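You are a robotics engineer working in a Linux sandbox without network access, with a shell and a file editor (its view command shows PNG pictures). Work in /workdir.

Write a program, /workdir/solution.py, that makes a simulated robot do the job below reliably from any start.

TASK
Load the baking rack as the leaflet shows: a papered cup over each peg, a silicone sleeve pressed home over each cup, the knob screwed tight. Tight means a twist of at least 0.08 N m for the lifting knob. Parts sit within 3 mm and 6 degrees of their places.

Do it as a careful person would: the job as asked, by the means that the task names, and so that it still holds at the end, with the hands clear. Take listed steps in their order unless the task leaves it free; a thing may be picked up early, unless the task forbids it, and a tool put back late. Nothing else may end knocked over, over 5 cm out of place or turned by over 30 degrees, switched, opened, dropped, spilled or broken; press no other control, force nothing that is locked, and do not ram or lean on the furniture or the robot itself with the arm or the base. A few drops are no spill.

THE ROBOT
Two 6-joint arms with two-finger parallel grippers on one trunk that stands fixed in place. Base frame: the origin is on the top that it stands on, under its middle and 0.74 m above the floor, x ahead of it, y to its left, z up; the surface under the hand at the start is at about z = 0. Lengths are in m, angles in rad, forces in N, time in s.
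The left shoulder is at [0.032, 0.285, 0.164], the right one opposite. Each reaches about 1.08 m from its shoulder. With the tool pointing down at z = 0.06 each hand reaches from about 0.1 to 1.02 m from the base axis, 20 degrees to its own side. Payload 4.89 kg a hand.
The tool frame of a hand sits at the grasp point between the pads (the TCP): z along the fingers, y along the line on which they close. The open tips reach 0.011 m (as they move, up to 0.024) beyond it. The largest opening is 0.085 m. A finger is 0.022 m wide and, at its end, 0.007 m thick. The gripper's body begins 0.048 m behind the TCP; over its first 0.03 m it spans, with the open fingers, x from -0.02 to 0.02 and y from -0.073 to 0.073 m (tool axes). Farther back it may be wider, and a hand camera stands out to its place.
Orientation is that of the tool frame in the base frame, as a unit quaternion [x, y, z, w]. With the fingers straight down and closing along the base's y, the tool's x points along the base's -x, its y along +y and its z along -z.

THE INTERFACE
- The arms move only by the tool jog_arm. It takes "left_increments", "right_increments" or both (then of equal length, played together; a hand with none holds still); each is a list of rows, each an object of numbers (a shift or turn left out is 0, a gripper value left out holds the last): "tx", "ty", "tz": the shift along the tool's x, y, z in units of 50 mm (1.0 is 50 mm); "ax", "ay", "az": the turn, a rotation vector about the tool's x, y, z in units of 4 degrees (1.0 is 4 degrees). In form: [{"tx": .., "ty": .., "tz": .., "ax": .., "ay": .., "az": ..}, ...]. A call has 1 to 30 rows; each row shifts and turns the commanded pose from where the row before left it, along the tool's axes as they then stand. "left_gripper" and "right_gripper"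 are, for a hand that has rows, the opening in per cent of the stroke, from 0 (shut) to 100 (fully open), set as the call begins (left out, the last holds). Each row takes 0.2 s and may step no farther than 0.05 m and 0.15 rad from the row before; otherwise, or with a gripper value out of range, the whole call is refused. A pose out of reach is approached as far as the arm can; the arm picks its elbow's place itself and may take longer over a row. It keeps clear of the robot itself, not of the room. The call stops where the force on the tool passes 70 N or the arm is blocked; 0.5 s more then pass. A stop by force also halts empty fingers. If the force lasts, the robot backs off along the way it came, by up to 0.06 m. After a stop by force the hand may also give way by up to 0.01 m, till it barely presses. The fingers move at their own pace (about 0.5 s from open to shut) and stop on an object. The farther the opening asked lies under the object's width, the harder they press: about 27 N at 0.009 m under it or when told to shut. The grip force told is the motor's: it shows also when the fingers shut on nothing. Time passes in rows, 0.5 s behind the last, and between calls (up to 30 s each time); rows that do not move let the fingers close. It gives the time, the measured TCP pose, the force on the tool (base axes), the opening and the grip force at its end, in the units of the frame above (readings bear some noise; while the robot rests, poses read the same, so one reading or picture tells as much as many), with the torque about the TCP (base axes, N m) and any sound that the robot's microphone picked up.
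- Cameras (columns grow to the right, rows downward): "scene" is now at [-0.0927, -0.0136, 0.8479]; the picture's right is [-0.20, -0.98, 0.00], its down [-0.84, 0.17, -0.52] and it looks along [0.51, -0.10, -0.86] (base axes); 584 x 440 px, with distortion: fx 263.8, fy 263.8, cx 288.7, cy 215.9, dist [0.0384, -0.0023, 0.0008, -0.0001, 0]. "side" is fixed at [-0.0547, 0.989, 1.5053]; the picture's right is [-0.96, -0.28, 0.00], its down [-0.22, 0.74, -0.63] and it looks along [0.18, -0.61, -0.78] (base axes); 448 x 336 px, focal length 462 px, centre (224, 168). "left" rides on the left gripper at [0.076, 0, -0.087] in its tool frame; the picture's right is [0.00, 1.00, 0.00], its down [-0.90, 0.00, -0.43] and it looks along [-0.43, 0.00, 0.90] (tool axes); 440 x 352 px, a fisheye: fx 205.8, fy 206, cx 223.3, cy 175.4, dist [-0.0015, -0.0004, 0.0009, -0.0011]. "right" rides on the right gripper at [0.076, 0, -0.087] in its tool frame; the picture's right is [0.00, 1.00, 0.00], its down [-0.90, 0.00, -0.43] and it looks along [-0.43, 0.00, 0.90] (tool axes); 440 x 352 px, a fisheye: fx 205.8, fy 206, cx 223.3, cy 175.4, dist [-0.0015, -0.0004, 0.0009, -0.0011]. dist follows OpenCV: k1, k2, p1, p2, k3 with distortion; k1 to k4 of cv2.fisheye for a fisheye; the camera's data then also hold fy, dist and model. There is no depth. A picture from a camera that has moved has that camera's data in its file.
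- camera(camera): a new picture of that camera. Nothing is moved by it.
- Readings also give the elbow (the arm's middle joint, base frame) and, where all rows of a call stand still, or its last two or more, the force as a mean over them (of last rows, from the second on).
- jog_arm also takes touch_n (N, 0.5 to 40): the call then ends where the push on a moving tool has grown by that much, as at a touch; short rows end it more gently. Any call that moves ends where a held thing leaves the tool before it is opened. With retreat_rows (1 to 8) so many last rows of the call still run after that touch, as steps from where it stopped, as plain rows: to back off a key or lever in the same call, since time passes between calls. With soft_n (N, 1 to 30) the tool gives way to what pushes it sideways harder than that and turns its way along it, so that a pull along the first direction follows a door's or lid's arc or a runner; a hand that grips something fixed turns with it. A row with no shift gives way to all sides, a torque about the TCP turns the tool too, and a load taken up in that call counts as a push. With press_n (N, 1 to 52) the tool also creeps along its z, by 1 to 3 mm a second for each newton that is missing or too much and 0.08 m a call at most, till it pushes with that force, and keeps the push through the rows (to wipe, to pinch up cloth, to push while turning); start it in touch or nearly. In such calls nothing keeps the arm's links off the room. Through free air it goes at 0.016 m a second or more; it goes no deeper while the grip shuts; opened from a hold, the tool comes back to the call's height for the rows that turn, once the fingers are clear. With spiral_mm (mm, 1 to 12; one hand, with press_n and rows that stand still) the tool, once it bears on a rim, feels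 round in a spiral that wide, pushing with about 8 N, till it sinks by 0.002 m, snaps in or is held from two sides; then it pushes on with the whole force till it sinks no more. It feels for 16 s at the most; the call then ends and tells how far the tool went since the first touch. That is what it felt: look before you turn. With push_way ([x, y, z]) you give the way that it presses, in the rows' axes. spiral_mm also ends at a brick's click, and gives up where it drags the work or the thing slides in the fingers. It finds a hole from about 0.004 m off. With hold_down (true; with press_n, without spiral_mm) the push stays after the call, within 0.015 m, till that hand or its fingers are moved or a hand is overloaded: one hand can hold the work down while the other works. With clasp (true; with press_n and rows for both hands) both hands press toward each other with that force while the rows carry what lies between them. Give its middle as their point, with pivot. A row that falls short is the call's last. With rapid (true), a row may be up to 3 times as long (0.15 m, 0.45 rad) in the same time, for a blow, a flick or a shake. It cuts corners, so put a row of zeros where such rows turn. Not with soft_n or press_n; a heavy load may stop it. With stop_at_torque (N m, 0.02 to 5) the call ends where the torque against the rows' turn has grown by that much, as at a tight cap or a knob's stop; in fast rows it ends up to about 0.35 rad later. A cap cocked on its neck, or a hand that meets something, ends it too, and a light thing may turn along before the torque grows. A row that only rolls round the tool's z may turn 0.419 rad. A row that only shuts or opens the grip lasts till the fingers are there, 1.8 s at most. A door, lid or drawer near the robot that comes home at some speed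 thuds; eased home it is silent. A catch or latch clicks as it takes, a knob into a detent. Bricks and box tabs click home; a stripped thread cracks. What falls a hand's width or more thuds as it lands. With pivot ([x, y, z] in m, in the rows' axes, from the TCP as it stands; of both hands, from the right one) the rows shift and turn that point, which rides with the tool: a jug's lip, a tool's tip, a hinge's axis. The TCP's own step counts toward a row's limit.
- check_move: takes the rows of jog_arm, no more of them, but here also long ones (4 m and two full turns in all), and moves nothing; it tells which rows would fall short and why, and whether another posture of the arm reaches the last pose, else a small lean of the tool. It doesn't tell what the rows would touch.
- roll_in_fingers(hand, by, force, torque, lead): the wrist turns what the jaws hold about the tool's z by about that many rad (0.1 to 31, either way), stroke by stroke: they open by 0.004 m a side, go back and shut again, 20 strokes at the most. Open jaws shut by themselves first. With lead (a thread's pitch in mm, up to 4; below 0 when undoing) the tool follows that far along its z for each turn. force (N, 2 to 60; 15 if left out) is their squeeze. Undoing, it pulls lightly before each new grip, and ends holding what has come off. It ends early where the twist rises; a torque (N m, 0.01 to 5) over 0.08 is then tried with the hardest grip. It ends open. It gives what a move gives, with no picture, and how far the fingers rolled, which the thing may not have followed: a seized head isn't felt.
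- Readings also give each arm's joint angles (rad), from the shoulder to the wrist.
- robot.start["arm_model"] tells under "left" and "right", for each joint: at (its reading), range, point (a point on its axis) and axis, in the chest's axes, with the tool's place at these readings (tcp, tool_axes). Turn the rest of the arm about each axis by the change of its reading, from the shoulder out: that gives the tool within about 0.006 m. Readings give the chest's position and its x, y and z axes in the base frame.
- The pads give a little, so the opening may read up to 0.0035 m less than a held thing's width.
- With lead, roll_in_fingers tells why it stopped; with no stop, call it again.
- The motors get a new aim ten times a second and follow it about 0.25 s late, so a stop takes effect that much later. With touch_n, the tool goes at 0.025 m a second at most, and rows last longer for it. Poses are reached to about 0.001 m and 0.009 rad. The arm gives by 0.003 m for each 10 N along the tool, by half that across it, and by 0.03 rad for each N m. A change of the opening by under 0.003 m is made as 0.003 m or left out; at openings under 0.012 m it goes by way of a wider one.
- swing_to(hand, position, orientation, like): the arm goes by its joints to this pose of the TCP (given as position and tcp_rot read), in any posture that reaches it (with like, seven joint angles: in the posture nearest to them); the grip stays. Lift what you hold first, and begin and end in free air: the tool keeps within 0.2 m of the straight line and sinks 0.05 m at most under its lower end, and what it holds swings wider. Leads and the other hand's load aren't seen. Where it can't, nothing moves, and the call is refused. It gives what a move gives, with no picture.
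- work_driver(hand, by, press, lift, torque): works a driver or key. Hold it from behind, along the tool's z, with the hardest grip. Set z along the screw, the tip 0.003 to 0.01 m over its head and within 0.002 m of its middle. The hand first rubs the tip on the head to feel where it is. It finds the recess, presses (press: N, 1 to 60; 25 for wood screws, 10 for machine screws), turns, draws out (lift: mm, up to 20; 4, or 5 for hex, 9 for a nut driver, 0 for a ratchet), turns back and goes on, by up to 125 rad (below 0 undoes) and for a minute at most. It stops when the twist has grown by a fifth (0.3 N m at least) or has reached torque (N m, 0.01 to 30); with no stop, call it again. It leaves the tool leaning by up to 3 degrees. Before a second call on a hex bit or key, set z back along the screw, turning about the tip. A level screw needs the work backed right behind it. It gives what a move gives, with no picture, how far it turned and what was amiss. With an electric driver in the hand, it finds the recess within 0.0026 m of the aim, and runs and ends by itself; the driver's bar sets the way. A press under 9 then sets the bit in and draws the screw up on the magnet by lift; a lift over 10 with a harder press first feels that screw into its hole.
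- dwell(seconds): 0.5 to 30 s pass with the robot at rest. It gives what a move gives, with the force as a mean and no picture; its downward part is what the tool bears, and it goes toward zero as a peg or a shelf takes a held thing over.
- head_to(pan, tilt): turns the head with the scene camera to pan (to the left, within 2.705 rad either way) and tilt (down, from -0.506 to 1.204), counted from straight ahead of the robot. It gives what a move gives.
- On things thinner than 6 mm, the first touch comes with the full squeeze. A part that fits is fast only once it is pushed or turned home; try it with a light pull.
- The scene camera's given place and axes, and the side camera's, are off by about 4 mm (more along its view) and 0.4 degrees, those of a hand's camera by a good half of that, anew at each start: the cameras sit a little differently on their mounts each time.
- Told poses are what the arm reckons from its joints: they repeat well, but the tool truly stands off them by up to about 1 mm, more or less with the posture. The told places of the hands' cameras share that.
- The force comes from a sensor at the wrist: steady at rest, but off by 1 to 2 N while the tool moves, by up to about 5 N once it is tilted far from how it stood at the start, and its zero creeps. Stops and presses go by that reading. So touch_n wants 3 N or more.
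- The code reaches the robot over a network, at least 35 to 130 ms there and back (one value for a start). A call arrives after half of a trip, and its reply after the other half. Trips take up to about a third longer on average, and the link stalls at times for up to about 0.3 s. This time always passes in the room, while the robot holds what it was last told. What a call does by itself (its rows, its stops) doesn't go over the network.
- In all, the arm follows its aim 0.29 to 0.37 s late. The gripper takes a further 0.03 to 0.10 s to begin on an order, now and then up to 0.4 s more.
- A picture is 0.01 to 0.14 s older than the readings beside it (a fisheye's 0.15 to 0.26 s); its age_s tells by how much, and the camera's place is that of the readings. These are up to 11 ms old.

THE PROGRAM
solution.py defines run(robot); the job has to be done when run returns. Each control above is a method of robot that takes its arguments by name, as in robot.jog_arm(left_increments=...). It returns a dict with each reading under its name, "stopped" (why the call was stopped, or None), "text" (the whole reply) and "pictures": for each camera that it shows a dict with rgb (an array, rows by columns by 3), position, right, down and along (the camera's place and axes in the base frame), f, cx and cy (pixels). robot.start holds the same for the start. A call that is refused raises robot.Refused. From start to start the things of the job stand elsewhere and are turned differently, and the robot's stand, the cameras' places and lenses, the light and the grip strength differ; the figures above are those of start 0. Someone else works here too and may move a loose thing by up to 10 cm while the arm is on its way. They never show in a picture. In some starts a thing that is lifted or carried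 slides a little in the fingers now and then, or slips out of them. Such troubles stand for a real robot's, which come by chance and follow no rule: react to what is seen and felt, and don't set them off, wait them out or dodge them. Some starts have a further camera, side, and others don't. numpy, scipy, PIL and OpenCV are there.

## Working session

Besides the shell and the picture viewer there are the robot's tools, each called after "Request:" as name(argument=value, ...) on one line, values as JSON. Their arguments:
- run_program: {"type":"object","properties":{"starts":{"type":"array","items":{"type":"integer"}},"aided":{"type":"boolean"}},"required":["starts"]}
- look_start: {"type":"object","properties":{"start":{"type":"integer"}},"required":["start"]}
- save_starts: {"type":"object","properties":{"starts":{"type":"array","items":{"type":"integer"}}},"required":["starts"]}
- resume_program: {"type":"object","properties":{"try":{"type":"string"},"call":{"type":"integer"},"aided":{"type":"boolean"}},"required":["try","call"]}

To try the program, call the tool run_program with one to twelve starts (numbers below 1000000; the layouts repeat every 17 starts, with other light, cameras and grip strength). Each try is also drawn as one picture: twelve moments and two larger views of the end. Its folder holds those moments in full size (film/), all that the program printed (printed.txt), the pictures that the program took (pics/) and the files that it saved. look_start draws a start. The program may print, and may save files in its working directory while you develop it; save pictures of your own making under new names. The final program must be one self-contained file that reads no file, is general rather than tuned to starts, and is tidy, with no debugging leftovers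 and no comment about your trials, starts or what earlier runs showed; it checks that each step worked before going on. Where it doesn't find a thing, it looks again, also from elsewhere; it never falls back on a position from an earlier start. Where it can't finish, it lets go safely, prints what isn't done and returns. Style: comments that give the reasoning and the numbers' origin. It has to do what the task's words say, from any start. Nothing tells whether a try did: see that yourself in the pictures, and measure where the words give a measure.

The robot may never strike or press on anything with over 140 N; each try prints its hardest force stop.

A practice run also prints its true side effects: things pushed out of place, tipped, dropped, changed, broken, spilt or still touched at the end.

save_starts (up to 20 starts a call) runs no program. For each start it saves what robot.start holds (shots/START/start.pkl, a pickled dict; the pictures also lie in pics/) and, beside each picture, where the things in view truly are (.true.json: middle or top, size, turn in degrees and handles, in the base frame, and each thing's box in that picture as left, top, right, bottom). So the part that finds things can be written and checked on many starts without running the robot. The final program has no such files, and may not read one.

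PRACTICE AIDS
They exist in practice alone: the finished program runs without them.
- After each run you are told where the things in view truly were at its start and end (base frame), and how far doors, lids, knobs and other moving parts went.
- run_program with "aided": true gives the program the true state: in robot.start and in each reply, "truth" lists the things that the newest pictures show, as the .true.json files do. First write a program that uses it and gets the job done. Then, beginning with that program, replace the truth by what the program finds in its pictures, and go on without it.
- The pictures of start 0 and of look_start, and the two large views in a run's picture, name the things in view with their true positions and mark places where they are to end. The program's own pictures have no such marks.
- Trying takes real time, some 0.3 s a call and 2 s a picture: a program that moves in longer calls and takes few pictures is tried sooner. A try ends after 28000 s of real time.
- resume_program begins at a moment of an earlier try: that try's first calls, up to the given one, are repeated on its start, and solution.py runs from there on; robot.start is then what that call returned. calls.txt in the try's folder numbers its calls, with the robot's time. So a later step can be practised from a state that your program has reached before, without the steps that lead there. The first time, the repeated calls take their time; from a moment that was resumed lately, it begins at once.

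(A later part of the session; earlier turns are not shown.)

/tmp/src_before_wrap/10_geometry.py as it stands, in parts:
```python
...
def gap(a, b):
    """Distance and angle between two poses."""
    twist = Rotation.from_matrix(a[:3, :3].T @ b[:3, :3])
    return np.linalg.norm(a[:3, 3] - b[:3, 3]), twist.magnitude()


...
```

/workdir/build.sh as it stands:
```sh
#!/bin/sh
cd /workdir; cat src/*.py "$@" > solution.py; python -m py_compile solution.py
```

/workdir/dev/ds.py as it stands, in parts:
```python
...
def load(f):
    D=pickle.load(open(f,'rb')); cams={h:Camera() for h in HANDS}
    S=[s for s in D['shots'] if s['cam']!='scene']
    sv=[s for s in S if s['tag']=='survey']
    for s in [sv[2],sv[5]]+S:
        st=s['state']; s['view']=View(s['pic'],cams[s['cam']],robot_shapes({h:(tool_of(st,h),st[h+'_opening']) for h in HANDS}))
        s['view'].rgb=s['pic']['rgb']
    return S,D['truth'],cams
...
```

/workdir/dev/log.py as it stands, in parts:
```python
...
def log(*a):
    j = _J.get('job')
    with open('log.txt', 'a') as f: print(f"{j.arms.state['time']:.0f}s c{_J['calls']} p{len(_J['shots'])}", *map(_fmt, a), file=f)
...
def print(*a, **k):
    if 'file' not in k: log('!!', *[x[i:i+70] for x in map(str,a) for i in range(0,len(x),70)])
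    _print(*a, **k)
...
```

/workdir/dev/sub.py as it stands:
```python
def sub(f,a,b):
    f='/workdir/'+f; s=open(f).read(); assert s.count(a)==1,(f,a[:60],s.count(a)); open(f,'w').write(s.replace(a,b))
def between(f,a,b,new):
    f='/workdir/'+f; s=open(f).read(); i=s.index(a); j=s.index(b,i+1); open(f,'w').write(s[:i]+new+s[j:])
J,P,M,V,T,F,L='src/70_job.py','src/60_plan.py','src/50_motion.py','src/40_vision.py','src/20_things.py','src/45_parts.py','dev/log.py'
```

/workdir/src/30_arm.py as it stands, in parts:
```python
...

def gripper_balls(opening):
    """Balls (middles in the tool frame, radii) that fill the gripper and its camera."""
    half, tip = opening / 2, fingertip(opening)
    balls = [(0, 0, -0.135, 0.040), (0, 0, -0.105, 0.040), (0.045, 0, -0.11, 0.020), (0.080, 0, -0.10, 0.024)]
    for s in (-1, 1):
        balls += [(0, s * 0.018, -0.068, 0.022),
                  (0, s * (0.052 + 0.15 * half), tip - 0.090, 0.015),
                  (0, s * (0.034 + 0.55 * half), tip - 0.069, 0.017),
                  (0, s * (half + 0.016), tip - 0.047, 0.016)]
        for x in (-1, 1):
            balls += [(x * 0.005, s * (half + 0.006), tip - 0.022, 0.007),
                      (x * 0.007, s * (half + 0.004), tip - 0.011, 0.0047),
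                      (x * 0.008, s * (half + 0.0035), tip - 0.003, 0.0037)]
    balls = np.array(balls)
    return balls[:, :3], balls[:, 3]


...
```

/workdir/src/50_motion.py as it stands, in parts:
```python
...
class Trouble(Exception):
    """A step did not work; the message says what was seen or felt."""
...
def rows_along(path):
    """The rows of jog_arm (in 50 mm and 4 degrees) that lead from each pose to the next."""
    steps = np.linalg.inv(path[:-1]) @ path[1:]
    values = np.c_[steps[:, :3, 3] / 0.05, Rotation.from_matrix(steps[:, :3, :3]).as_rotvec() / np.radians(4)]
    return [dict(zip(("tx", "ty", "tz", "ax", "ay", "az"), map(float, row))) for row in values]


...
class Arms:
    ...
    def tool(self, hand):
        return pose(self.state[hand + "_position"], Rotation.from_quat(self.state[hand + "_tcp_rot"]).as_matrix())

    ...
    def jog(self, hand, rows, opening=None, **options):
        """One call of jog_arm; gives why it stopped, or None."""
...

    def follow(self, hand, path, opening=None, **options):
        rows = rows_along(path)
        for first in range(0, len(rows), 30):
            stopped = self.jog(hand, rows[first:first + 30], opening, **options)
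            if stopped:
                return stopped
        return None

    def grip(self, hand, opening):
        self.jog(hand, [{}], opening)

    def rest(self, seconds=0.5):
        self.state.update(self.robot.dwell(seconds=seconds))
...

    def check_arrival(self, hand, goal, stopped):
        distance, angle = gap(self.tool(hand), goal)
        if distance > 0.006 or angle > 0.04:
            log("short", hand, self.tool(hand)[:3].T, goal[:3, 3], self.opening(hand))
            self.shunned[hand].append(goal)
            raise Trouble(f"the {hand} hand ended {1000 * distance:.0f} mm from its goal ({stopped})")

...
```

Request:
run_program(starts=[1000,1001,1002,1003,1004,1005,1006,1007,1008,1009,1010,1011])

```text
start 1000: the program ran to its end; ended at 634 s after 352 calls; force stops 0; side effects: none; picture: runs/027_start1000/film.png
truly, at the start (base frame, m): papered shot cup middle [0.391, 0.313, 0.039], turned -104.0 degrees; papered shot cup middle [0.158, 0.208, 0.019], turned 97.0 degrees; papered shot cup middle [0.29, 0.191, 0.039], turned -53.0 degrees; papered shot cup middle [0.281, 0.328, 0.039], turned -162.0 degrees; silicone sleeve middle [0.174, -0.258, 0.032], turned -144.0 degrees; silicone sleeve middle [0.45, -0.222, 0.031], turned -176.0 degrees; silicone sleeve middle [0.309, -0.175, 0.037], turned -31.0 degrees; silicone sleeve middle [0.446, -0.129, 0.032], turned -78.0 degrees; lifting knob middle [0.27, -0.315, 0.022], turned -155.0 degrees; baking rack leaflet middle [0.603, -0.022, 0.133], turned -90.0 degrees; baking rack middle [0.31, 0.0, 0.061], turned -90.0 degrees; baking work board middle [0.31, 0.0, 0.006], turned -90.0 degrees
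truly, at the end (base frame, m): papered shot cup middle [0.348, 0.039, 0.048], turned -57.0 degrees; papered shot cup middle [0.348, -0.038, 0.048], turned 24.0 degrees; papered shot cup middle [0.272, 0.038, 0.048], turned -67.0 degrees; papered shot cup middle [0.272, -0.036, 0.048], turned 138.0 degrees; silicone sleeve middle [0.272, 0.038, 0.046], turned -102.0 degrees; silicone sleeve middle [0.348, 0.039, 0.046], turned -138.0 degrees; silicone sleeve middle [0.272, -0.036, 0.046], turned -31.0 degrees; silicone sleeve middle [0.348, -0.038, 0.046], turned -118.0 degrees; lifting knob middle [0.31, 0.001, 0.112], turned 22.0 degrees; baking rack leaflet middle [0.603, -0.022, 0.133], turned -90.0 degrees
The rack is loaded.

start 1001: the program ran to its end; ended at 764 s after 432 calls; force stops 0; side effects: none; picture: runs/027_start1001/film.png
truly, at the start (base frame, m): papered shot cup middle [0.283, 0.311, 0.039], turned 1.0 degrees; papered shot cup middle [0.46, 0.077, 0.028], turned 66.0 degrees; papered shot cup middle [0.148, 0.234, 0.019], turned 59.0 degrees; papered shot cup middle [0.334, 0.139, 0.039], turned 118.0 degrees; silicone sleeve middle [0.406, -0.277, 0.037], turned -75.0 degrees; silicone sleeve middle [0.306, -0.398, 0.026], turned -178.0 degrees; silicone sleeve middle [0.172, -0.168, 0.031], turned 55.0 degrees; silicone sleeve middle [0.313, -0.181, 0.037], turned 11.0 degrees; lifting knob middle [0.44, -0.174, 0.013], turned 57.0 degrees; baking rack leaflet middle [0.604, 0.029, 0.133], turned -90.0 degrees; baking rack middle [0.31, 0.0, 0.061], turned -90.0 degrees
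truly, at the end (base frame, m): papered shot cup middle [0.274, 0.04, 0.048], turned -35.0 degrees; papered shot cup middle [0.349, -0.036, 0.048], turned 6.0 degrees; papered shot cup middle [0.273, -0.036, 0.048], turned 57.0 degrees; papered shot cup middle [0.348, 0.039, 0.048], turned 40.0 degrees; silicone sleeve middle [0.349, -0.036, 0.046], turned -114.0 degrees; silicone sleeve middle [0.348, 0.039, 0.046], turned -148.0 degrees; silicone sleeve middle [0.274, 0.04, 0.046], turned 96.0 degrees; silicone sleeve middle [0.273, -0.036, 0.046], turned 35.0 degrees; lifting knob middle [0.311, 0.001, 0.112], turned -108.0 degrees; baking rack leaflet middle [0.604, 0.029, 0.133], turned -90.0 degrees
Mishap: the left hand ended 207 mm from its goal (None).
The rack is loaded.

start 1002: the program ran to its end; ended at 654 s after 364 calls; force stops 0; side effects: none; picture: runs/027_start1002/film.png
truly, at the start (base frame, m): papered shot cup middle [0.45, 0.008, 0.033], turned 109.0 degrees; papered shot cup middle [0.318, 0.417, 0.039], turned 5.0 degrees; papered shot cup middle [0.471, 0.298, 0.019], turned 69.0 degrees; papered shot cup middle [0.359, 0.243, 0.039], turned 170.0 degrees; silicone sleeve middle [0.17, -0.031, 0.031], turned -113.0 degrees; silicone sleeve middle [0.363, -0.194, 0.037], turned -107.0 degrees; silicone sleeve middle [0.238, -0.199, 0.037], turned -100.0 degrees; silicone sleeve middle [0.452, -0.103, 0.026], turned 95.0 degrees; lifting knob middle [0.321, -0.273, 0.011], turned 48.0 degrees; baking rack leaflet middle [0.595, 0.112, 0.133], turned -90.0 degrees; baking rack middle [0.31, 0.1, 0.061], turned -90.0 degrees; baking work board middle [0.31, 0.1, 0.006], turned -90.0 degrees
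truly, at the end (base frame, m): papered shot cup middle [0.348, 0.064, 0.048], turned 65.0 degrees; papered shot cup middle [0.271, 0.138, 0.048], turned -145.0 degrees; papered shot cup middle [0.271, 0.064, 0.048], turned -92.0 degrees; papered shot cup middle [0.346, 0.14, 0.048], turned 139.0 degrees; silicone sleeve middle [0.346, 0.14, 0.046], turned 128.0 degrees; silicone sleeve middle [0.271, 0.064, 0.046], turned -4.0 degrees; silicone sleeve middle [0.271, 0.138, 0.046], turned -9.0 degrees; silicone sleeve middle [0.348, 0.064, 0.046], turned -162.0 degrees; lifting knob middle [0.309, 0.101, 0.112], turned -116.0 degrees; baking rack leaflet middle [0.595, 0.112, 0.133], turned -90.0 degrees
Mishap: the cup slipped out of the left hand.
The rack is loaded.

start 1003: the program ran to its end; ended at 652 s after 371 calls; force stops 0; side effects: none; picture: runs/027_start1003/film.png
truly, at the start (base frame, m): papered shot cup middle [0.206, 0.29, 0.039], turned 83.0 degrees; papered shot cup middle [0.173, 0.187, 0.033], turned 163.0 degrees; papered shot cup middle [0.35, 0.322, 0.039], turned -124.0 degrees; papered shot cup middle [0.337, 0.241, 0.039], turned -60.0 degrees; silicone sleeve middle [0.24, -0.15, 0.037], turned -170.0 degrees; silicone sleeve middle [0.452, -0.087, 0.026], turned -127.0 degrees; silicone sleeve middle [0.33, -0.358, 0.026], turned -92.0 degrees; silicone sleeve middle [0.446, -0.268, 0.032], turned 160.0 degrees; lifting knob middle [0.231, -0.347, 0.011], turned -10.0 degrees; baking rack leaflet middle [0.618, -0.069, 0.133], turned -91.0 degrees; baking rack middle [0.31, 0.0, 0.061], turned -90.0 degrees; baking work board middle [0.31, 0.0, 0.006], turned -90.0 degrees
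truly, at the end (base frame, m): papered shot cup middle [0.272, 0.037, 0.048], turned 10.0 degrees; papered shot cup middle [0.273, -0.037, 0.048], turned 77.0 degrees; papered shot cup middle [0.348, -0.038, 0.048], turned -167.0 degrees; papered shot cup middle [0.349, 0.038, 0.048], turned -135.0 degrees; silicone sleeve middle [0.273, -0.037, 0.046], turned 131.0 degrees; silicone sleeve middle [0.348, -0.038, 0.046], turned -63.0 degrees; silicone sleeve middle [0.349, 0.038, 0.046], turned -2.0 degrees; silicone sleeve middle [0.272, 0.037, 0.046], turned 154.0 degrees; lifting knob middle [0.311, 0.0, 0.112], turned -164.0 degrees; baking rack leaflet middle [0.618, -0.069, 0.133], turned -91.0 degrees
Mishap: the cup slipped out of the left hand.
Mishap: the knob is not where it was seen.
The rack is loaded.

start 1004: the program ran to its end; ended at 586 s after 328 calls; force stops 0; side effects: none; picture: runs/027_start1004/film.png
truly, at the start (base frame, m): papered shot cup middle [0.3, 0.227, 0.039], turned 119.0 degrees; papered shot cup middle [0.457, 0.262, 0.028], turned -97.0 degrees; papered shot cup middle [0.368, 0.3, 0.039], turned -157.0 degrees; papered shot cup middle [0.241, 0.312, 0.039], turned -160.0 degrees; silicone sleeve middle [0.438, -0.172, 0.033], turned 145.0 degrees; silicone sleeve middle [0.181, -0.24, 0.033], turned -147.0 degrees; silicone sleeve middle [0.4, -0.276, 0.037], turned 129.0 degrees; silicone sleeve middle [0.274, -0.135, 0.037], turned -114.0 degrees; lifting knob middle [0.173, -0.147, 0.011], turned -61.0 degrees; baking rack leaflet middle [0.61, 0.099, 0.133], turned -87.0 degrees; baking rack middle [0.31, 0.05, 0.061], turned -90.0 degrees; baking work board middle [0.31, 0.05, 0.006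], turned -90.0 degrees
truly, at the end (base frame, m): papered shot cup middle [0.271, 0.087, 0.048], turned 89.0 degrees; papered shot cup middle [0.347, 0.089, 0.048], turned -49.0 degrees; papered shot cup middle [0.273, 0.011, 0.048], turned 175.0 degrees; papered shot cup middle [0.348, 0.011, 0.048], turned -174.0 degrees; silicone sleeve middle [0.347, 0.089, 0.046], turned -172.0 degrees; silicone sleeve middle [0.271, 0.087, 0.046], turned -118.0 degrees; silicone sleeve middle [0.348, 0.011, 0.046], turned 75.0 degrees; silicone sleeve middle [0.273, 0.011, 0.046], turned -155.0 degrees; lifting knob middle [0.31, 0.05, 0.112], turned -134.0 degrees; baking rack leaflet middle [0.61, 0.099, 0.133], turned -87.0 degrees
The rack is loaded.

start 1005: the program ran to its end; ended at 687 s after 364 calls; force stops 0; side effects: none; picture: runs/027_start1005/film.png
truly, at the start (base frame, m): papered shot cup middle [0.47, 0.253, 0.032], turned 82.0 degrees; papered shot cup middle [0.347, 0.318, 0.039], turned -68.0 degrees; papered shot cup middle [0.31, 0.142, 0.039], turned -156.0 degrees; papered shot cup middle [0.247, 0.259, 0.039], turned -139.0 degrees; silicone sleeve middle [0.411, -0.129, 0.037], turned 169.0 degrees; silicone sleeve middle [0.419, -0.24, 0.037], turned 70.0 degrees; silicone sleeve middle [0.233, -0.316, 0.037], turned -57.0 degrees; silicone sleeve middle [0.207, -0.21, 0.037], turned -118.0 degrees; lifting knob middle [0.324, -0.342, 0.014], turned 43.0 degrees; baking rack leaflet middle [0.597, 0.057, 0.133], turned -86.0 degrees; baking rack middle [0.31, 0.0, 0.061], turned -90.0 degrees; baking work board middle [0.31, 0.0, 0.006], turned -90.0 degrees
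truly, at the end (base frame, m): papered shot cup middle [0.271, -0.036, 0.048], turned 168.0 degrees; papered shot cup middle [0.348, -0.037, 0.048], turned -113.0 degrees; papered shot cup middle [0.348, 0.039, 0.048], turned -81.0 degrees; papered shot cup middle [0.272, 0.038, 0.048], turned 100.0 degrees; silicone sleeve middle [0.348, -0.037, 0.046], turned -86.0 degrees; silicone sleeve middle [0.348, 0.039, 0.046], turned 94.0 degrees; silicone sleeve middle [0.272, 0.038, 0.046], turned 123.0 degrees; silicone sleeve middle [0.271, -0.036, 0.046], turned -135.0 degrees; lifting knob middle [0.31, 0.001, 0.112], turned -164.0 degrees; baking rack leaflet middle [0.597, 0.057, 0.133], turned -86.0 degrees
Mishap: the cup is not where it was seen.
The rack is loaded.

start 1006: the program ran to its end; ended at 626 s after 353 calls; force stops 0; side effects: none; picture: runs/027_start1006/film.png
truly, at the start (base frame, m): papered shot cup middle [0.358, 0.246, 0.039], turned -111.0 degrees; papered shot cup middle [0.294, 0.414, 0.039], turned -51.0 degrees; papered shot cup middle [0.102, 0.275, 0.019], turned 92.0 degrees; papered shot cup middle [0.371, 0.327, 0.039], turned 170.0 degrees; silicone sleeve middle [0.346, -0.202, 0.037], turned -5.0 degrees; silicone sleeve middle [0.235, -0.275, 0.026], turned 90.0 degrees; silicone sleeve middle [0.328, -0.052, 0.037], turned 114.0 degrees; silicone sleeve middle [0.168, -0.041, 0.037], turned -167.0 degrees; lifting knob middle [0.214, -0.19, 0.022], turned 79.0 degrees; baking rack leaflet middle [0.531, 0.132, 0.133], turned -96.0 degrees
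truly, at the end (base frame, m): papered shot cup middle [0.299, 0.137, 0.048], turned 175.0 degrees; papered shot cup middle [0.299, 0.062, 0.048], turned -97.0 degrees; papered shot cup middle [0.222, 0.062, 0.048], turned 2.0 degrees; papered shot cup middle [0.223, 0.139, 0.048], turned -132.0 degrees; silicone sleeve middle [0.299, 0.137, 0.046], turned 55.0 degrees; silicone sleeve middle [0.223, 0.139, 0.046], turned 93.0 degrees; silicone sleeve middle [0.299, 0.062, 0.046], turned -154.0 degrees; silicone sleeve middle [0.222, 0.062, 0.046], turned -116.0 degrees; lifting knob middle [0.26, 0.1, 0.112], turned -39.0 degrees; baking rack leaflet middle [0.531, 0.132, 0.133], turned -96.0 degrees
The rack is loaded.

start 1007: the program ran to its end; ended at 648 s after 354 calls; force stops 0; side effects: none; picture: runs/027_start1007/film.png
truly, at the start (base frame, m): papered shot cup middle [0.38, 0.147, 0.039], turned -105.0 degrees; papered shot cup middle [0.421, 0.225, 0.039], turned -174.0 degrees; papered shot cup middle [0.327, 0.366, 0.019], turned 167.0 degrees; papered shot cup middle [0.35, 0.26, 0.039], turned -3.0 degrees; silicone sleeve middle [0.278, -0.202, 0.037], turned -97.0 degrees; silicone sleeve middle [0.411, -0.248, 0.037], turned -163.0 degrees; silicone sleeve middle [0.17, -0.232, 0.031], turned 70.0 degrees; silicone sleeve middle [0.167, -0.092, 0.031], turned -54.0 degrees; lifting knob middle [0.342, -0.136, 0.022], turned -123.0 degrees; baking rack leaflet middle [0.613, 0.031, 0.133], turned -88.0 degrees; baking rack middle [0.31, 0.0, 0.061], turned -90.0 degrees; baking work board middle [0.31, 0.0, 0.006], turned -90.0 degrees
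truly, at the end (base frame, m): papered shot cup middle [0.348, 0.04, 0.048], turned -180.0 degrees; papered shot cup middle [0.272, 0.038, 0.048], turned -144.0 degrees; papered shot cup middle [0.274, -0.037, 0.048], turned -125.0 degrees; papered shot cup middle [0.35, -0.036, 0.048], turned -47.0 degrees; silicone sleeve middle [0.274, -0.037, 0.046], turned -90.0 degrees; silicone sleeve middle [0.35, -0.036, 0.046], turned 135.0 degrees; silicone sleeve middle [0.348, 0.04, 0.046], turned 23.0 degrees; silicone sleeve middle [0.272, 0.038, 0.046], turned -80.0 degrees; lifting knob middle [0.311, 0.001, 0.112], turned 36.0 degrees; baking rack leaflet middle [0.613, 0.031, 0.133], turned -88.0 degrees
The rack is loaded.

start 1008: the program ran to its end; ended at 632 s after 342 calls; force stops 0; side effects: none; picture: runs/027_start1008/film.png
truly, at the start (base frame, m): papered shot cup middle [0.296, 0.325, 0.039], turned -58.0 degrees; papered shot cup middle [0.402, 0.222, 0.039], turned -179.0 degrees; papered shot cup middle [0.303, 0.148, 0.039], turned 146.0 degrees; papered shot cup middle [0.157, 0.167, 0.019], turned -96.0 degrees; silicone sleeve middle [0.411, -0.298, 0.037], turned -88.0 degrees; silicone sleeve middle [0.289, -0.375, 0.026], turned 105.0 degrees; silicone sleeve middle [0.442, -0.2, 0.032], turned 137.0 degrees; silicone sleeve middle [0.322, -0.19, 0.037], turned 108.0 degrees; lifting knob middle [0.241, -0.214, 0.022], turned -103.0 degrees; baking rack leaflet middle [0.6, 0.028, 0.133], turned -93.0 degrees; baking rack middle [0.31, 0.0, 0.061], turned -90.0 degrees; baking work board middle [0.31, 0.0, 0.006], turned -90.0 degrees
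truly, at the end (base frame, m): papered shot cup middle [0.349, -0.037, 0.048], turned -103.0 degrees; papered shot cup middle [0.349, 0.038, 0.048], turned -119.0 degrees; papered shot cup middle [0.273, 0.039, 0.048], turned 30.0 degrees; papered shot cup middle [0.273, -0.038, 0.048], turned -121.0 degrees; silicone sleeve middle [0.349, -0.037, 0.046], turned -126.0 degrees; silicone sleeve middle [0.273, 0.039, 0.046], turned 140.0 degrees; silicone sleeve middle [0.349, 0.038, 0.046], turned -152.0 degrees; silicone sleeve middle [0.273, -0.038, 0.046], turned 153.0 degrees; lifting knob middle [0.31, 0.0, 0.112], turned 60.0 degrees; baking rack leaflet middle [0.6, 0.028, 0.133], turned -93.0 degrees
Mishap: the cup is not where it was seen.
The rack is loaded.

start 1009: the program ran to its end; ended at 719 s after 411 calls; force stops 0; side effects: none; picture: runs/027_start1009/film.png
truly, at the start (base frame, m): papered shot cup middle [0.109, 0.188, 0.019], turned -77.0 degrees; papered shot cup middle [0.357, 0.246, 0.039], turned -55.0 degrees; papered shot cup middle [0.401, 0.09, 0.032], turned -144.0 degrees; papered shot cup middle [0.31, 0.149, 0.039], turned -97.0 degrees; silicone sleeve middle [0.127, -0.23, 0.032], turned -18.0 degrees; silicone sleeve middle [0.402, -0.17, 0.026], turned -154.0 degrees; silicone sleeve middle [0.235, -0.195, 0.037], turned -148.0 degrees; silicone sleeve middle [0.35, -0.357, 0.031], turned -97.0 degrees; lifting knob middle [0.273, -0.392, 0.011], turned -150.0 degrees; baking rack leaflet middle [0.561, -0.015, 0.133], turned -90.0 degrees; baking rack middle [0.26, 0.0, 0.061], turned -90.0 degrees; baking work board middle [0.26, 0.0, 0.006], turned -90.0 degrees
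truly, at the end (base frame, m): papered shot cup middle [0.22, -0.036, 0.048], turned 124.0 degrees; papered shot cup middle [0.222, 0.04, 0.048], turned -175.0 degrees; papered shot cup middle [0.296, -0.037, 0.048], turned 169.0 degrees; papered shot cup middle [0.297, 0.039, 0.048], turned -171.0 degrees; silicone sleeve middle [0.222, 0.04, 0.046], turned 22.0 degrees; silicone sleeve middle [0.296, -0.037, 0.046], turned 138.0 degrees; silicone sleeve middle [0.22, -0.036, 0.046], turned -143.0 degrees; silicone sleeve middle [0.297, 0.039, 0.046], turned -148.0 degrees; lifting knob middle [0.259, 0.001, 0.112], turned 36.0 degrees; baking rack leaflet middle [0.561, -0.015, 0.133], turned -90.0 degrees
Mishap: the fingers shut to 0 mm on the sleeve.
The rack is loaded.

start 1010: the program ran to its end; ended at 745 s after 434 calls; force stops 0; side effects: none; picture: runs/027_start1010/film.png
truly, at the start (base frame, m): papered shot cup middle [0.223, 0.324, 0.039], turned -22.0 degrees; papered shot cup middle [0.224, 0.223, 0.039], turned -44.0 degrees; papered shot cup middle [0.241, -0.173, 0.039], turned -126.0 degrees; papered shot cup middle [0.42, 0.137, 0.039], turned 140.0 degrees; silicone sleeve middle [0.403, -0.313, 0.037], turned 168.0 degrees; silicone sleeve middle [0.325, -0.284, 0.037], turned -9.0 degrees; silicone sleeve middle [0.363, -0.2, 0.037], turned 78.0 degrees; silicone sleeve middle [0.183, -0.292, 0.034], turned 21.0 degrees; lifting knob middle [0.267, -0.358, 0.011], turned -134.0 degrees; baking rack leaflet middle [0.592, -0.04, 0.133], turned -84.0 degrees; baking rack middle [0.31, 0.0, 0.061], turned -90.0 degrees; baking work board middle [0.31, 0.0, 0.006], turned -90.0 degrees
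truly, at the end (base frame, m): papered shot cup middle [0.349, -0.039, 0.048], turned -17.0 degrees; papered shot cup middle [0.272, 0.036, 0.048], turned -64.0 degrees; papered shot cup middle [0.274, -0.04, 0.048], turned -141.0 degrees; papered shot cup middle [0.349, 0.036, 0.048], turned 48.0 degrees; silicone sleeve middle [0.272, 0.036, 0.046], turned -135.0 degrees; silicone sleeve middle [0.349, -0.039, 0.046], turned -48.0 degrees; silicone sleeve middle [0.274, -0.04, 0.046], turned 105.0 degrees; silicone sleeve middle [0.349, 0.036, 0.046], turned -23.0 degrees; lifting knob middle [0.311, -0.001, 0.112], turned 20.0 degrees; baking rack leaflet middle [0.592, -0.04, 0.133], turned -84.0 degrees
Mishap: the cup slipped out of the left hand.
Mishap: the cup slipped out of the left hand.
The rack is loaded.

start 1011: the program ran to its end; ended at 597 s after 345 calls; force stops 0; side effects: none; picture: runs/027_start1011/film.png
truly, at the start (base frame, m): papered shot cup middle [0.199, 0.257, 0.039], turned -112.0 degrees; papered shot cup middle [0.405, 0.271, 0.028], turned 123.0 degrees; papered shot cup middle [0.343, 0.348, 0.039], turned 145.0 degrees; papered shot cup middle [0.34, 0.428, 0.039], turned -6.0 degrees; silicone sleeve middle [0.189, -0.083, 0.037], turned 96.0 degrees; silicone sleeve middle [0.257, -0.296, 0.026], turned 93.0 degrees; silicone sleeve middle [0.221, -0.216, 0.037], turned 53.0 degrees; silicone sleeve middle [0.392, -0.112, 0.032], turned 129.0 degrees; lifting knob middle [0.34, -0.25, 0.011], turned -64.0 degrees; baking rack leaflet middle [0.564, 0.085, 0.133], turned -86.0 degrees; baking rack middle [0.26, 0.1, 0.061], turned -90.0 degrees
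truly, at the end (base frame, m): papered shot cup middle [0.299, 0.137, 0.048], turned -38.0 degrees; papered shot cup middle [0.222, 0.137, 0.048], turned 77.0 degrees; papered shot cup middle [0.299, 0.062, 0.048], turned 56.0 degrees; papered shot cup middle [0.222, 0.062, 0.048], turned -172.0 degrees; silicone sleeve middle [0.222, 0.062, 0.046], turned 110.0 degrees; silicone sleeve middle [0.222, 0.137, 0.046], turned 149.0 degrees; silicone sleeve middle [0.299, 0.062, 0.046], turned 123.0 degrees; silicone sleeve middle [0.299, 0.137, 0.046], turned 158.0 degrees; lifting knob middle [0.26, 0.1, 0.112], turned -118.0 degrees; baking rack leaflet middle [0.564, 0.085, 0.133], turned -86.0 degrees
Mishap: the cup is not where it was seen.
The rack is loaded.
```

```bash
cd /workdir && ls runs/027_start1001; cat runs/027_start1001/printed.txt; head -5 runs/027_start1001/calls.txt | cut -c1-250; grep -n camera runs/027_start1001/calls.txt | cut -c1-60 | awk '{printf "%s | ", $0}' | cut -c1-3000
```

```text
calls.txt
film
film.png
pics
printed.txt
solution.py
Mishap: the left hand ended 207 mm from its goal (None).
The rack is loaded.
1 1.9 s jog_arm
2 3.5 s jog_arm
3 5.6 s jog_arm
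4 6.7 s dwell
5 6.9 s camera
5:5 6.9 s camera | 8:8 10.3 s camera | 12:12 16.6 s camera | 15:15 20.2 s camera | 18:18 25.1 s camera | 21:21 28.7 s camera | 24:24 31.8 s camera | 28:28 42.9 s camera | 31:31 48.0 s camera | 34:34 51.7 s camera | 37:37 75.9 s camera | 40:40 81.0 s camera | 47:47 94.0 s camera | 54:54 104.5 s camera | 57:57 110.8 s camera | 60:60 115.7 s camera | 67:67 128.3 s camera | 74:74 138.5 s camera | 77:77 143.4 s camera | 80:80 148.2 s camera | 87:87 160.6 s camera | 94:94 171.3 s camera | 97:97 177.4 s camera | 100:100 181.8 s camera | 107:107 191.4 s camera | 115:115 202.6 s camera | 118:118 208.9 s camera | 127:127 224.2 s camera | 135:135 236.5 s camera | 138:138 239.9 s camera | 142:142 246.2 s camera | 145:145 249.8 s camera | 148:148 253.8 s camera | 151:151 257.4 s camera | 154:154 260.5 s camera | 158:158 277.9 s camera | 161:161 283.0 s camera | 168:168 296.8 s camera | 175:175 307.4 s camera | 179:179 317.7 s camera | 182:182 322.6 s camera | 189:189 335.8 s camera | 197:197 348.1 s camera | 206:206 361.2 s camera | 209:209 365.6 s camera | 212:212 370.6 s camera | 219:219 382.1 s camera | 227:227 394.5 s camera | 236:236 407.8 s camera | 239:239 415.2 s camera | 242:242 419.6 s camera | 249:249 432.6 s camera | 257:257 446.9 s camera | 260:260 451.9 s camera | 267:267 463.1 s camera | 275:275 475.2 s camera | 284:284 488.5 s camera | 287:287 493.3 s camera | 290:290 496.6 s camera | 293:293 504.9 s camera | 300:300 518.4 s camera | 308:308 530.5 s camera | 317:317 544.1 s camera | 320:320 547.9 s camera | 323:323 551.6 s camera | 330:330 562.2 s camera | 338:338 576.0 s camera | 341:341 580.8 s camera | 348:348 596.3 s camera | 384:384 650.4 s camera | 430:430 759.1 s camera | 
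```

View /workdir/runs/027_start1001/film.png

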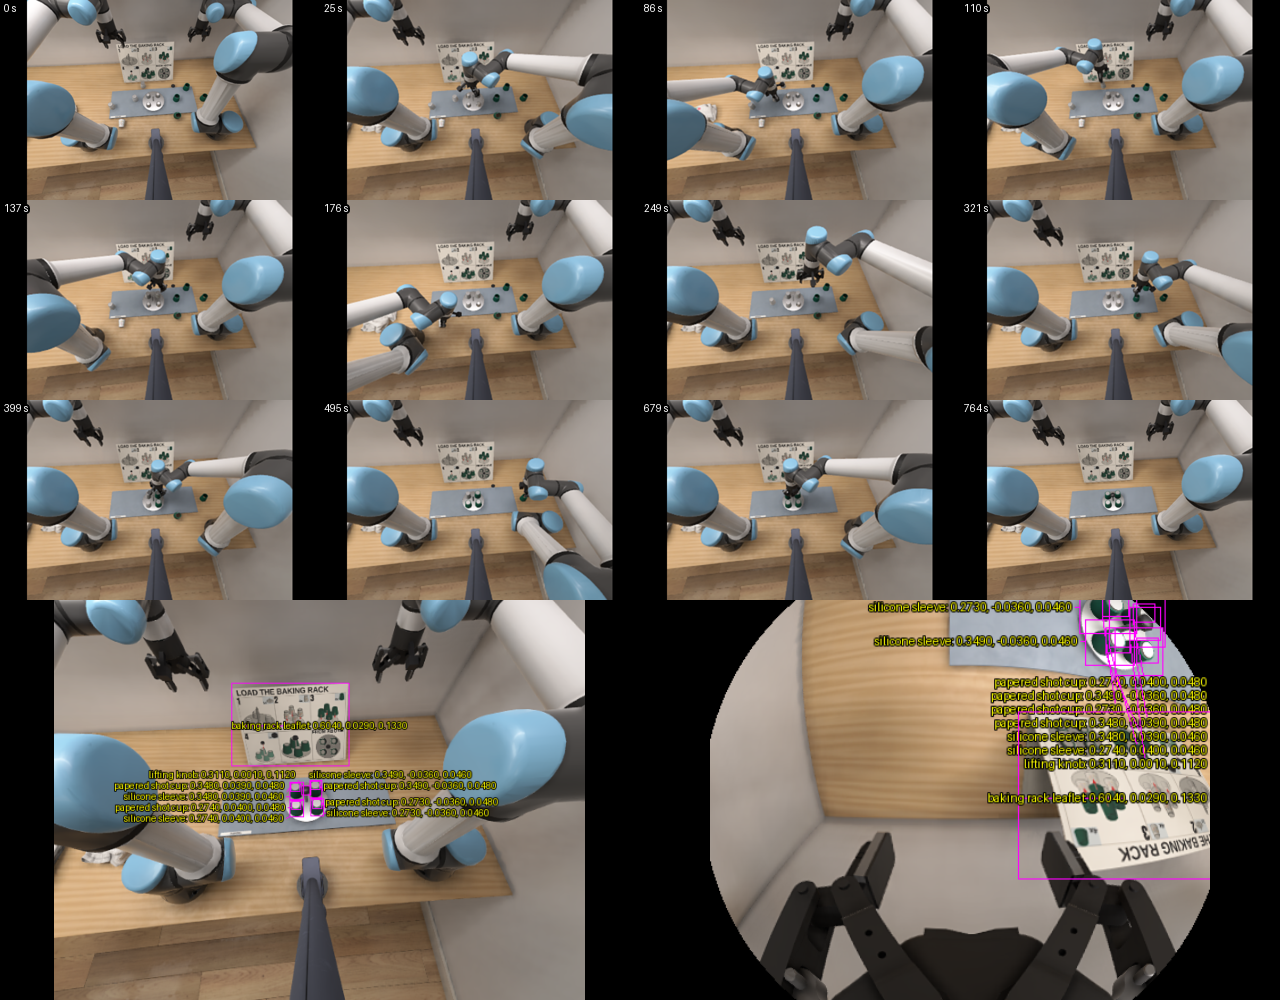

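```bash
cd /workdir && python - <<'E'
import json,glob,numpy as np
for f in sorted(glob.glob('runs/027_start1001/pics/*.json')):
    n=int(f.split('/')[-1].split('_')[0])
    if 90<n<162:
        j=json.load(open(f)); r,d,a=(np.array(j[k]) for k in('right','down','along')); x=-.9*d-.43*a; z=-.43*d+.9*a
        print(f.split('/')[-1],(np.array(j['position'])-.076*x+.087*z).round(3),'z',z.round(2),'x',x.round(2))
E
sed -n '94,140p' runs/027_start1001/calls.txt | tr '\n' '|'
```

```text
092_left.json [ 0.348 -0.039  0.144] z [ 0.  0. -1.] x [-0.7   0.71  0.  ]
095_left.json [0.283 0.311 0.138] z [ 0.  0. -1.] x [0.5  0.86 0.  ]
099_left.json [0.283 0.311 0.135] z [-0.  0. -1.] x [-0.96  0.26  0.  ]
107_left.json [0.271 0.038 0.119] z [ 0.  0. -1.] x [-0.7   0.71 -0.  ]
115_left.json [0.27  0.04  0.147] z [ 0.01 -0.01 -1.  ] x [-0.7   0.71 -0.01]
119_left.json [0.149 0.201 0.114] z [ 0.    0.34 -0.94] x [-0.   -0.94 -0.34]
122_left.json [0.143 0.211 0.109] z [ 0.01  0.26 -0.96] x [-1.   -0.   -0.01]
130_left.json [0.226 0.14  0.086] z [ 0. -0. -1.] x [-1. -0. -0.]
139_left.json [0.2   0.122 0.126] z [ 0.3   0.17 -0.94] x [-0.81 -0.47 -0.34]
143_left.json [0.155 0.142 0.089] z [ 0.78  0.   -0.62] x [-0.62  0.   -0.78]
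153_left.json [0.318 0.152 0.094] z [-0.5  0.5 -0.7] x [-0.5   0.5   0.71]
94 171.3 s camera|95 176.1 s jog_arm|96 177.2 s dwell|97 177.4 s camera|98 180.5 s jog_arm|99 181.7 s dwell|100 181.8 s camera|101 183.5 s jog_arm|102 186.0 s jog_arm|103 187.1 s jog_arm|104 188.6 s jog_arm|105 190.2 s jog_arm|106 191.3 s dwell|107 191.4 s camera|108 192.4 s jog_arm|109 194.7 s jog_arm|110 196.9 s jog_arm|111 198.0 s jog_arm|112 199.6 s jog_arm|113 201.4 s jog_arm|114 202.5 s dwell|115 202.6 s camera|116 207.6 s jog_arm|117 208.8 s dwell|118 208.9 s camera|119 210.5 s jog_arm|120 213.0 s jog_arm|121 214.7 s jog_arm|122 216.0 s jog_arm|123 217.0 s jog_arm|124 218.3 s jog_arm|125 222.9 s jog_arm|126 224.1 s dwell|127 224.2 s camera|128 225.2 s jog_arm|129 227.7 s jog_arm|130 230.1 s jog_arm|131 231.2 s jog_arm|132 232.8 s jog_arm|133 235.3 s jog_arm|134 236.4 s dwell|135 236.5 s camera|136 238.7 s jog_arm|137 239.8 s dwell|138 239.9 s camera|139 242.9 s jog_arm|140 245.0 s jog_arm|
```

```bash
cd /workdir && cat > dev/places.py <<'E'
import json,glob,sys,numpy as np
for f in sorted(glob.glob(f'/workdir/runs/{sys.argv[1]}/pics/*.json')):
    n=int(f.split('/')[-1].split('_')[0])
    if int(sys.argv[2])<=n<=int(sys.argv[3]):
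        j=json.load(open(f)); r,d,a=(np.array(j[k]) for k in('right','down','along')); x=-.9*d-.43*a; z=-.43*d+.9*a
        print(f.split('/')[-1],(np.array(j['position'])-.076*x+.087*z).round(3),'z',z.round(2),'x',x.round(2))
E
python dev/places.py 027_start1001 150 200; python - <<'E'
import cv2,numpy as np,glob
fs=[f for f in sorted(glob.glob('/workdir/runs/027_start1001/pics/*.png')) if 139<=int(f.split('/')[-1][:3])<=175][:6]; print(fs)
im=[cv2.imread(f) for f in fs]; cv2.imwrite('/workdir/v/a.png',np.vstack([np.hstack(im[:3]),np.hstack(im[3:6])]))
E
```

```text
153_left.json [0.318 0.152 0.094] z [-0.5  0.5 -0.7] x [-0.5   0.5   0.71]
162_left.json [0.34  0.329 0.301] z [ 0.    0.01 -1.  ] x [-1. -0. -0.]
165_left.json [0.3   0.1   0.282] z [-0.  0. -1.] x [-1. -0.  0.]
169_right.json [ 0.341 -0.328  0.299] z [-0. -0. -1.] x [-1. -0.  0.]
173_right.json [ 0.301 -0.099  0.281] z [-0.    0.01 -1.  ] x [-1.    0.01  0.  ]
176_right.json [0.311 0.001 0.164] z [-0. -0. -1.] x [-0.5   0.86  0.  ]
179_right.json [ 0.341 -0.015  0.159] z [-0.29  0.18 -0.94] x [0.5  0.86 0.  ]
182_right.json [ 0.343 -0.054  0.141] z [-0.32  0.56 -0.76] x [0.86 0.5  0.  ]
187_left.json [0.31  0.161 0.139] z [-0.  0. -1.] x [ 0.86  0.5  -0.  ]
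190_left.json [0.311 0.161 0.134] z [-0.  0. -1.] x [-0.87  0.5   0.  ]
198_left.json [ 0.274 -0.038  0.12 ] z [ 0.  0. -1.] x [0.7  0.71 0.  ]
['/workdir/runs/027_start1001/pics/139_left.png', '/workdir/runs/027_start1001/pics/143_left.png', '/workdir/runs/027_start1001/pics/153_left.png', '/workdir/runs/027_start1001/pics/162_left.png', '/workdir/runs/027_start1001/pics/165_left.png', '/workdir/runs/027_start1001/pics/169_right.png']
```

View /workdir/v/a.png

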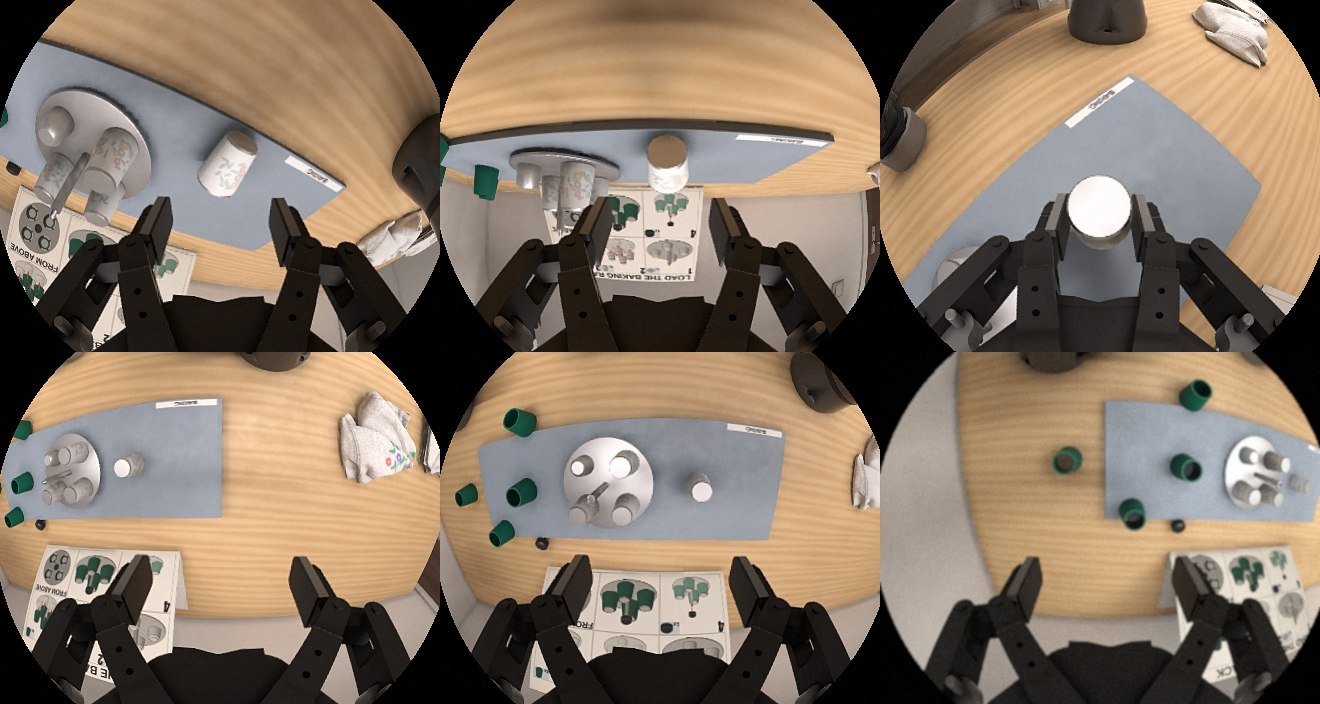

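```bash
cd /workdir && python - <<'E'
exec(open('dev/sub.py').read())
between(M,'    def follow','    def grip','''    def follow(self, hand, path, opening=None, **options):
        """Gives why the hand stopped on the path, or None. Rows are relative, so after a call that falls short
        the rest of them would lead astray."""
        for first in range(0, len(path) - 1, 30):
            leg = path[first:first + 31]
            stopped = self.jog(hand, rows_along(leg), opening, **options)
            if stopped or not self.is_at(hand, leg[-1]):
                log("fell", len(path), first, *[self.state["text"][i:i + 70] for i in range(0, 420, 70)]) if not stopped else 0
                return stopped
        return None

''')
sub(M,'''    def check_arrival(self, hand, goal, stopped):
        distance, angle = gap(self.tool(hand), goal)
        if distance > 0.006 or angle > 0.04:
''','''    def is_at(self, hand, goal):
        distance, angle = gap(self.tool(hand), goal)
        return distance < 0.006 and angle < 0.04

    def check_arrival(self, hand, goal, stopped):
        if not self.is_at(hand, goal):
''')
sub(M,'''            raise Trouble(f"the {hand} hand ended {1000 * distance:.0f} mm from its goal ({stopped})")''',
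'''            short = 1000 * gap(self.tool(hand), goal)[0]
            raise Trouble(f"the {hand} hand ended {short:.0f} mm from its goal" + (f" ({stopped})" if stopped else ""))''')
E
./build.sh dev/log.py && echo ok
```

```text
ok
```

Request:
run_program(starts=[1001], aided=true)

```text
start 1001: the program ran to its end; ended at 2994 s after 1749 calls; force stops 0; side effects: none; picture: runs/028_start1001/film.png
truly, at the start (base frame, m): papered shot cup middle [0.283, 0.311, 0.039], turned 1.0 degrees; papered shot cup middle [0.46, 0.077, 0.028], turned 66.0 degrees; papered shot cup middle [0.148, 0.234, 0.019], turned 59.0 degrees; papered shot cup middle [0.334, 0.139, 0.039], turned 118.0 degrees; silicone sleeve middle [0.406, -0.277, 0.037], turned -75.0 degrees; silicone sleeve middle [0.306, -0.398, 0.026], turned -178.0 degrees; silicone sleeve middle [0.172, -0.168, 0.031], turned 55.0 degrees; silicone sleeve middle [0.313, -0.181, 0.037], turned 11.0 degrees; lifting knob middle [0.44, -0.174, 0.013], turned 57.0 degrees; baking rack leaflet middle [0.604, 0.029, 0.133], turned -90.0 degrees; baking rack middle [0.31, 0.0, 0.061], turned -90.0 degrees
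truly, at the end (base frame, m): papered shot cup middle [0.272, 0.038, 0.048], turned -135.0 degrees; papered shot cup middle [0.348, 0.038, 0.048], turned 124.0 degrees; papered shot cup middle [0.273, -0.038, 0.048], turned 91.0 degrees; papered shot cup middle [0.349, -0.037, 0.048], turned 110.0 degrees; silicone sleeve middle [0.349, -0.037, 0.046], turned -116.0 degrees; silicone sleeve middle [0.348, 0.038, 0.046], turned -78.0 degrees; silicone sleeve middle [0.272, 0.038, 0.046], turned 68.0 degrees; silicone sleeve middle [0.273, -0.038, 0.046], turned 32.0 degrees; lifting knob middle [0.494, -0.04, 0.016], turned 80.0 degrees; baking rack leaflet middle [0.606, 0.029, 0.133], turned -90.0 degrees
Mishap: the fingers shut to 0 mm on the cup.
Mishap: the cup slipped out of the left hand.
Mishap: the cup slipped out of the left hand.
Mishap: the sleeve slipped out of the right hand.
Mishap: the knob slipped out of the right hand.
Mishap: the knob is not where it was seen.
Mishap: the right hand ended 6 mm from its goal (stopped in row 10 (right hand): the force on the tool changed by as much as was asked; the commanded pose now lies on the row's line, as far along as the tool got).
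Mishap: the knob is not where it was seen.
Mishap: no loose knob is to be seen.
Mishap: no loose knob is to be seen.
Mishap: no loose knob is within reach.
Mishap: no loose knob is to be seen.
Mishap: no loose knob is to be seen.
Mishap: no loose knob is to be seen.
Mishap: no loose knob is within reach.
Mishap: no loose knob is within reach.
Mishap: no loose knob is within reach.
Mishap: no loose knob is to be seen.
Mishap: no loose knob is to be seen.
Mishap: no loose knob is within reach.
Mishap: no loose knob is to be seen.
Mishap: no loose knob is to be seen.
Mishap: no loose knob is to be seen.
Mishap: no loose knob is to be seen.
Mishap: no loose knob is to be seen.
Mishap: no loose knob is within reach.
Mishap: no loose knob is to be seen.
Not done: the knob not screwed tight.
```

```bash
cd /workdir && grep -n "fell" runs/028_start1001/log.txt | cut -c1-600; awk '/close <knob/{f=1} f' runs/028_start1001/log.txt | grep -v "load_at\|fit_rack" | head -60 | cut -c1-220
```

```text
98:492s c281 p63 fell 5 0 time: 491.8
124:538s c311 p68 fell 5 0 time: 538.2
160:640s c374 p82 fell 5 0 time: 639.5
186:698s c406 p87 fell 5 0 time: 697.7
706s c414 p90 close <knob [441, -173, 12] 25d> 0.7506 [0.7046] [1]
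706s c414 p90 plan right 15 None
712s c417 p90 grip right knob 15 0.0319 None
716s c421 p91 held 0.5687 [0.0016 0.0002 0.0015] 0 <knob [391, -139, 61] 0d>
722s c424 p91 lower 0.003 True [-0.4 -1.6 0.4]
735s c432 p93 close <knob [390, -138, 21] 0d> 0.7595 [0.6358] [1]
735s c432 p93 plan right 0 4
740s c435 p93 grip right knob 0 0.0319 None
744s c437 p93 !! Mishap: the knob slipped out of the right hand.
771s c459 p100 parts [<knob [496, -41, 16] 36d>]
787s c466 p102 close <knob [498, -38, 14] 14d> 0.4896 [0.4933] [0.6494]
787s c466 p102 !! Mishap: the knob is not where it was seen.
818s c488 p109 parts [<knob [495, -41, 17] 35d>]
834s c495 p111 close <knob [496, -39, 17] 92d> 0.531 [0.5542] [0.6083]
841s c498 p112 close <knob [500, -40, 11] 16d> 0.5314 [0.5493] [0.5566]
841s c498 p112 plan right 0 None
846s c500 p112 short right [-0.9899 -0.0158 -0.1407 0.0197 0.9688 -0.2472 0.1402 -0.2475 -0.9587 0.4965 -0.0343 0.0369] [0.4973 -0.0349 0.0308] 0.0499
848s c502 p112 !! Mishap: the right hand ended 6 mm from its goal (stopped in row 10 (ri ght hand): the force on the tool changed by as much as was asked; the  commanded pose now lies on the row's line, as far along as t
876s c524 p119 parts [<knob [496, -41, 16] 41d>]
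893s c531 p121 close <knob [498, -39, 14] 15d> 0.4746 [0.5503] [0.5938]
893s c531 p121 !! Mishap: the knob is not where it was seen.
923s c553 p128 parts []
952s c569 p133 parts []
999s c594 p141 parts []
999s c594 p141 !! Mishap: no loose knob is to be seen.
1030s c616 p148 parts []
1060s c632 p153 parts []
1107s c657 p161 parts []
1107s c657 p161 !! Mishap: no loose knob is to be seen.
1140s c679 p168 parts []
1168s c695 p173 parts []
1214s c720 p181 parts [<knob [284, -28, 25] 95d>]
1214s c720 p181 !! Mishap: no loose knob is within reach.
1247s c742 p188 parts []
1280s c759 p193 parts []
1327s c784 p201 parts []
1327s c784 p201 !! Mishap: no loose knob is to be seen.
1359s c806 p208 parts []
1388s c822 p213 parts []
1434s c847 p221 parts []
1434s c847 p221 !! Mishap: no loose knob is to be seen.
1467s c869 p228 parts []
1500s c886 p233 parts []
1547s c911 p241 parts []
1547s c911 p241 !! Mishap: no loose knob is to be seen.
1580s c933 p248 parts []
1608s c949 p253 parts [<knob [341, 32, 27] 53d>]
1608s c949 p253 !! Mishap: no loose knob is within reach.
1640s c971 p260 parts []
1668s c987 p265 parts []
1716s c1012 p273 parts [<knob [283, -37, 25] 99d>]
1716s c1012 p273 !! Mishap: no loose knob is within reach.
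1748s c1034 p280 parts []
1778s c1050 p285 parts []
1825s c1075 p293 parts [<knob [350, -48, 23] 53d>]
1825s c1075 p293 !! Mishap: no loose knob is within reach.
1858s c1097 p300 parts []
1888s c1113 p305 parts []
1934s c1138 p313 parts []
1934s c1138 p313 !! Mishap: no loose knob is to be seen.
```

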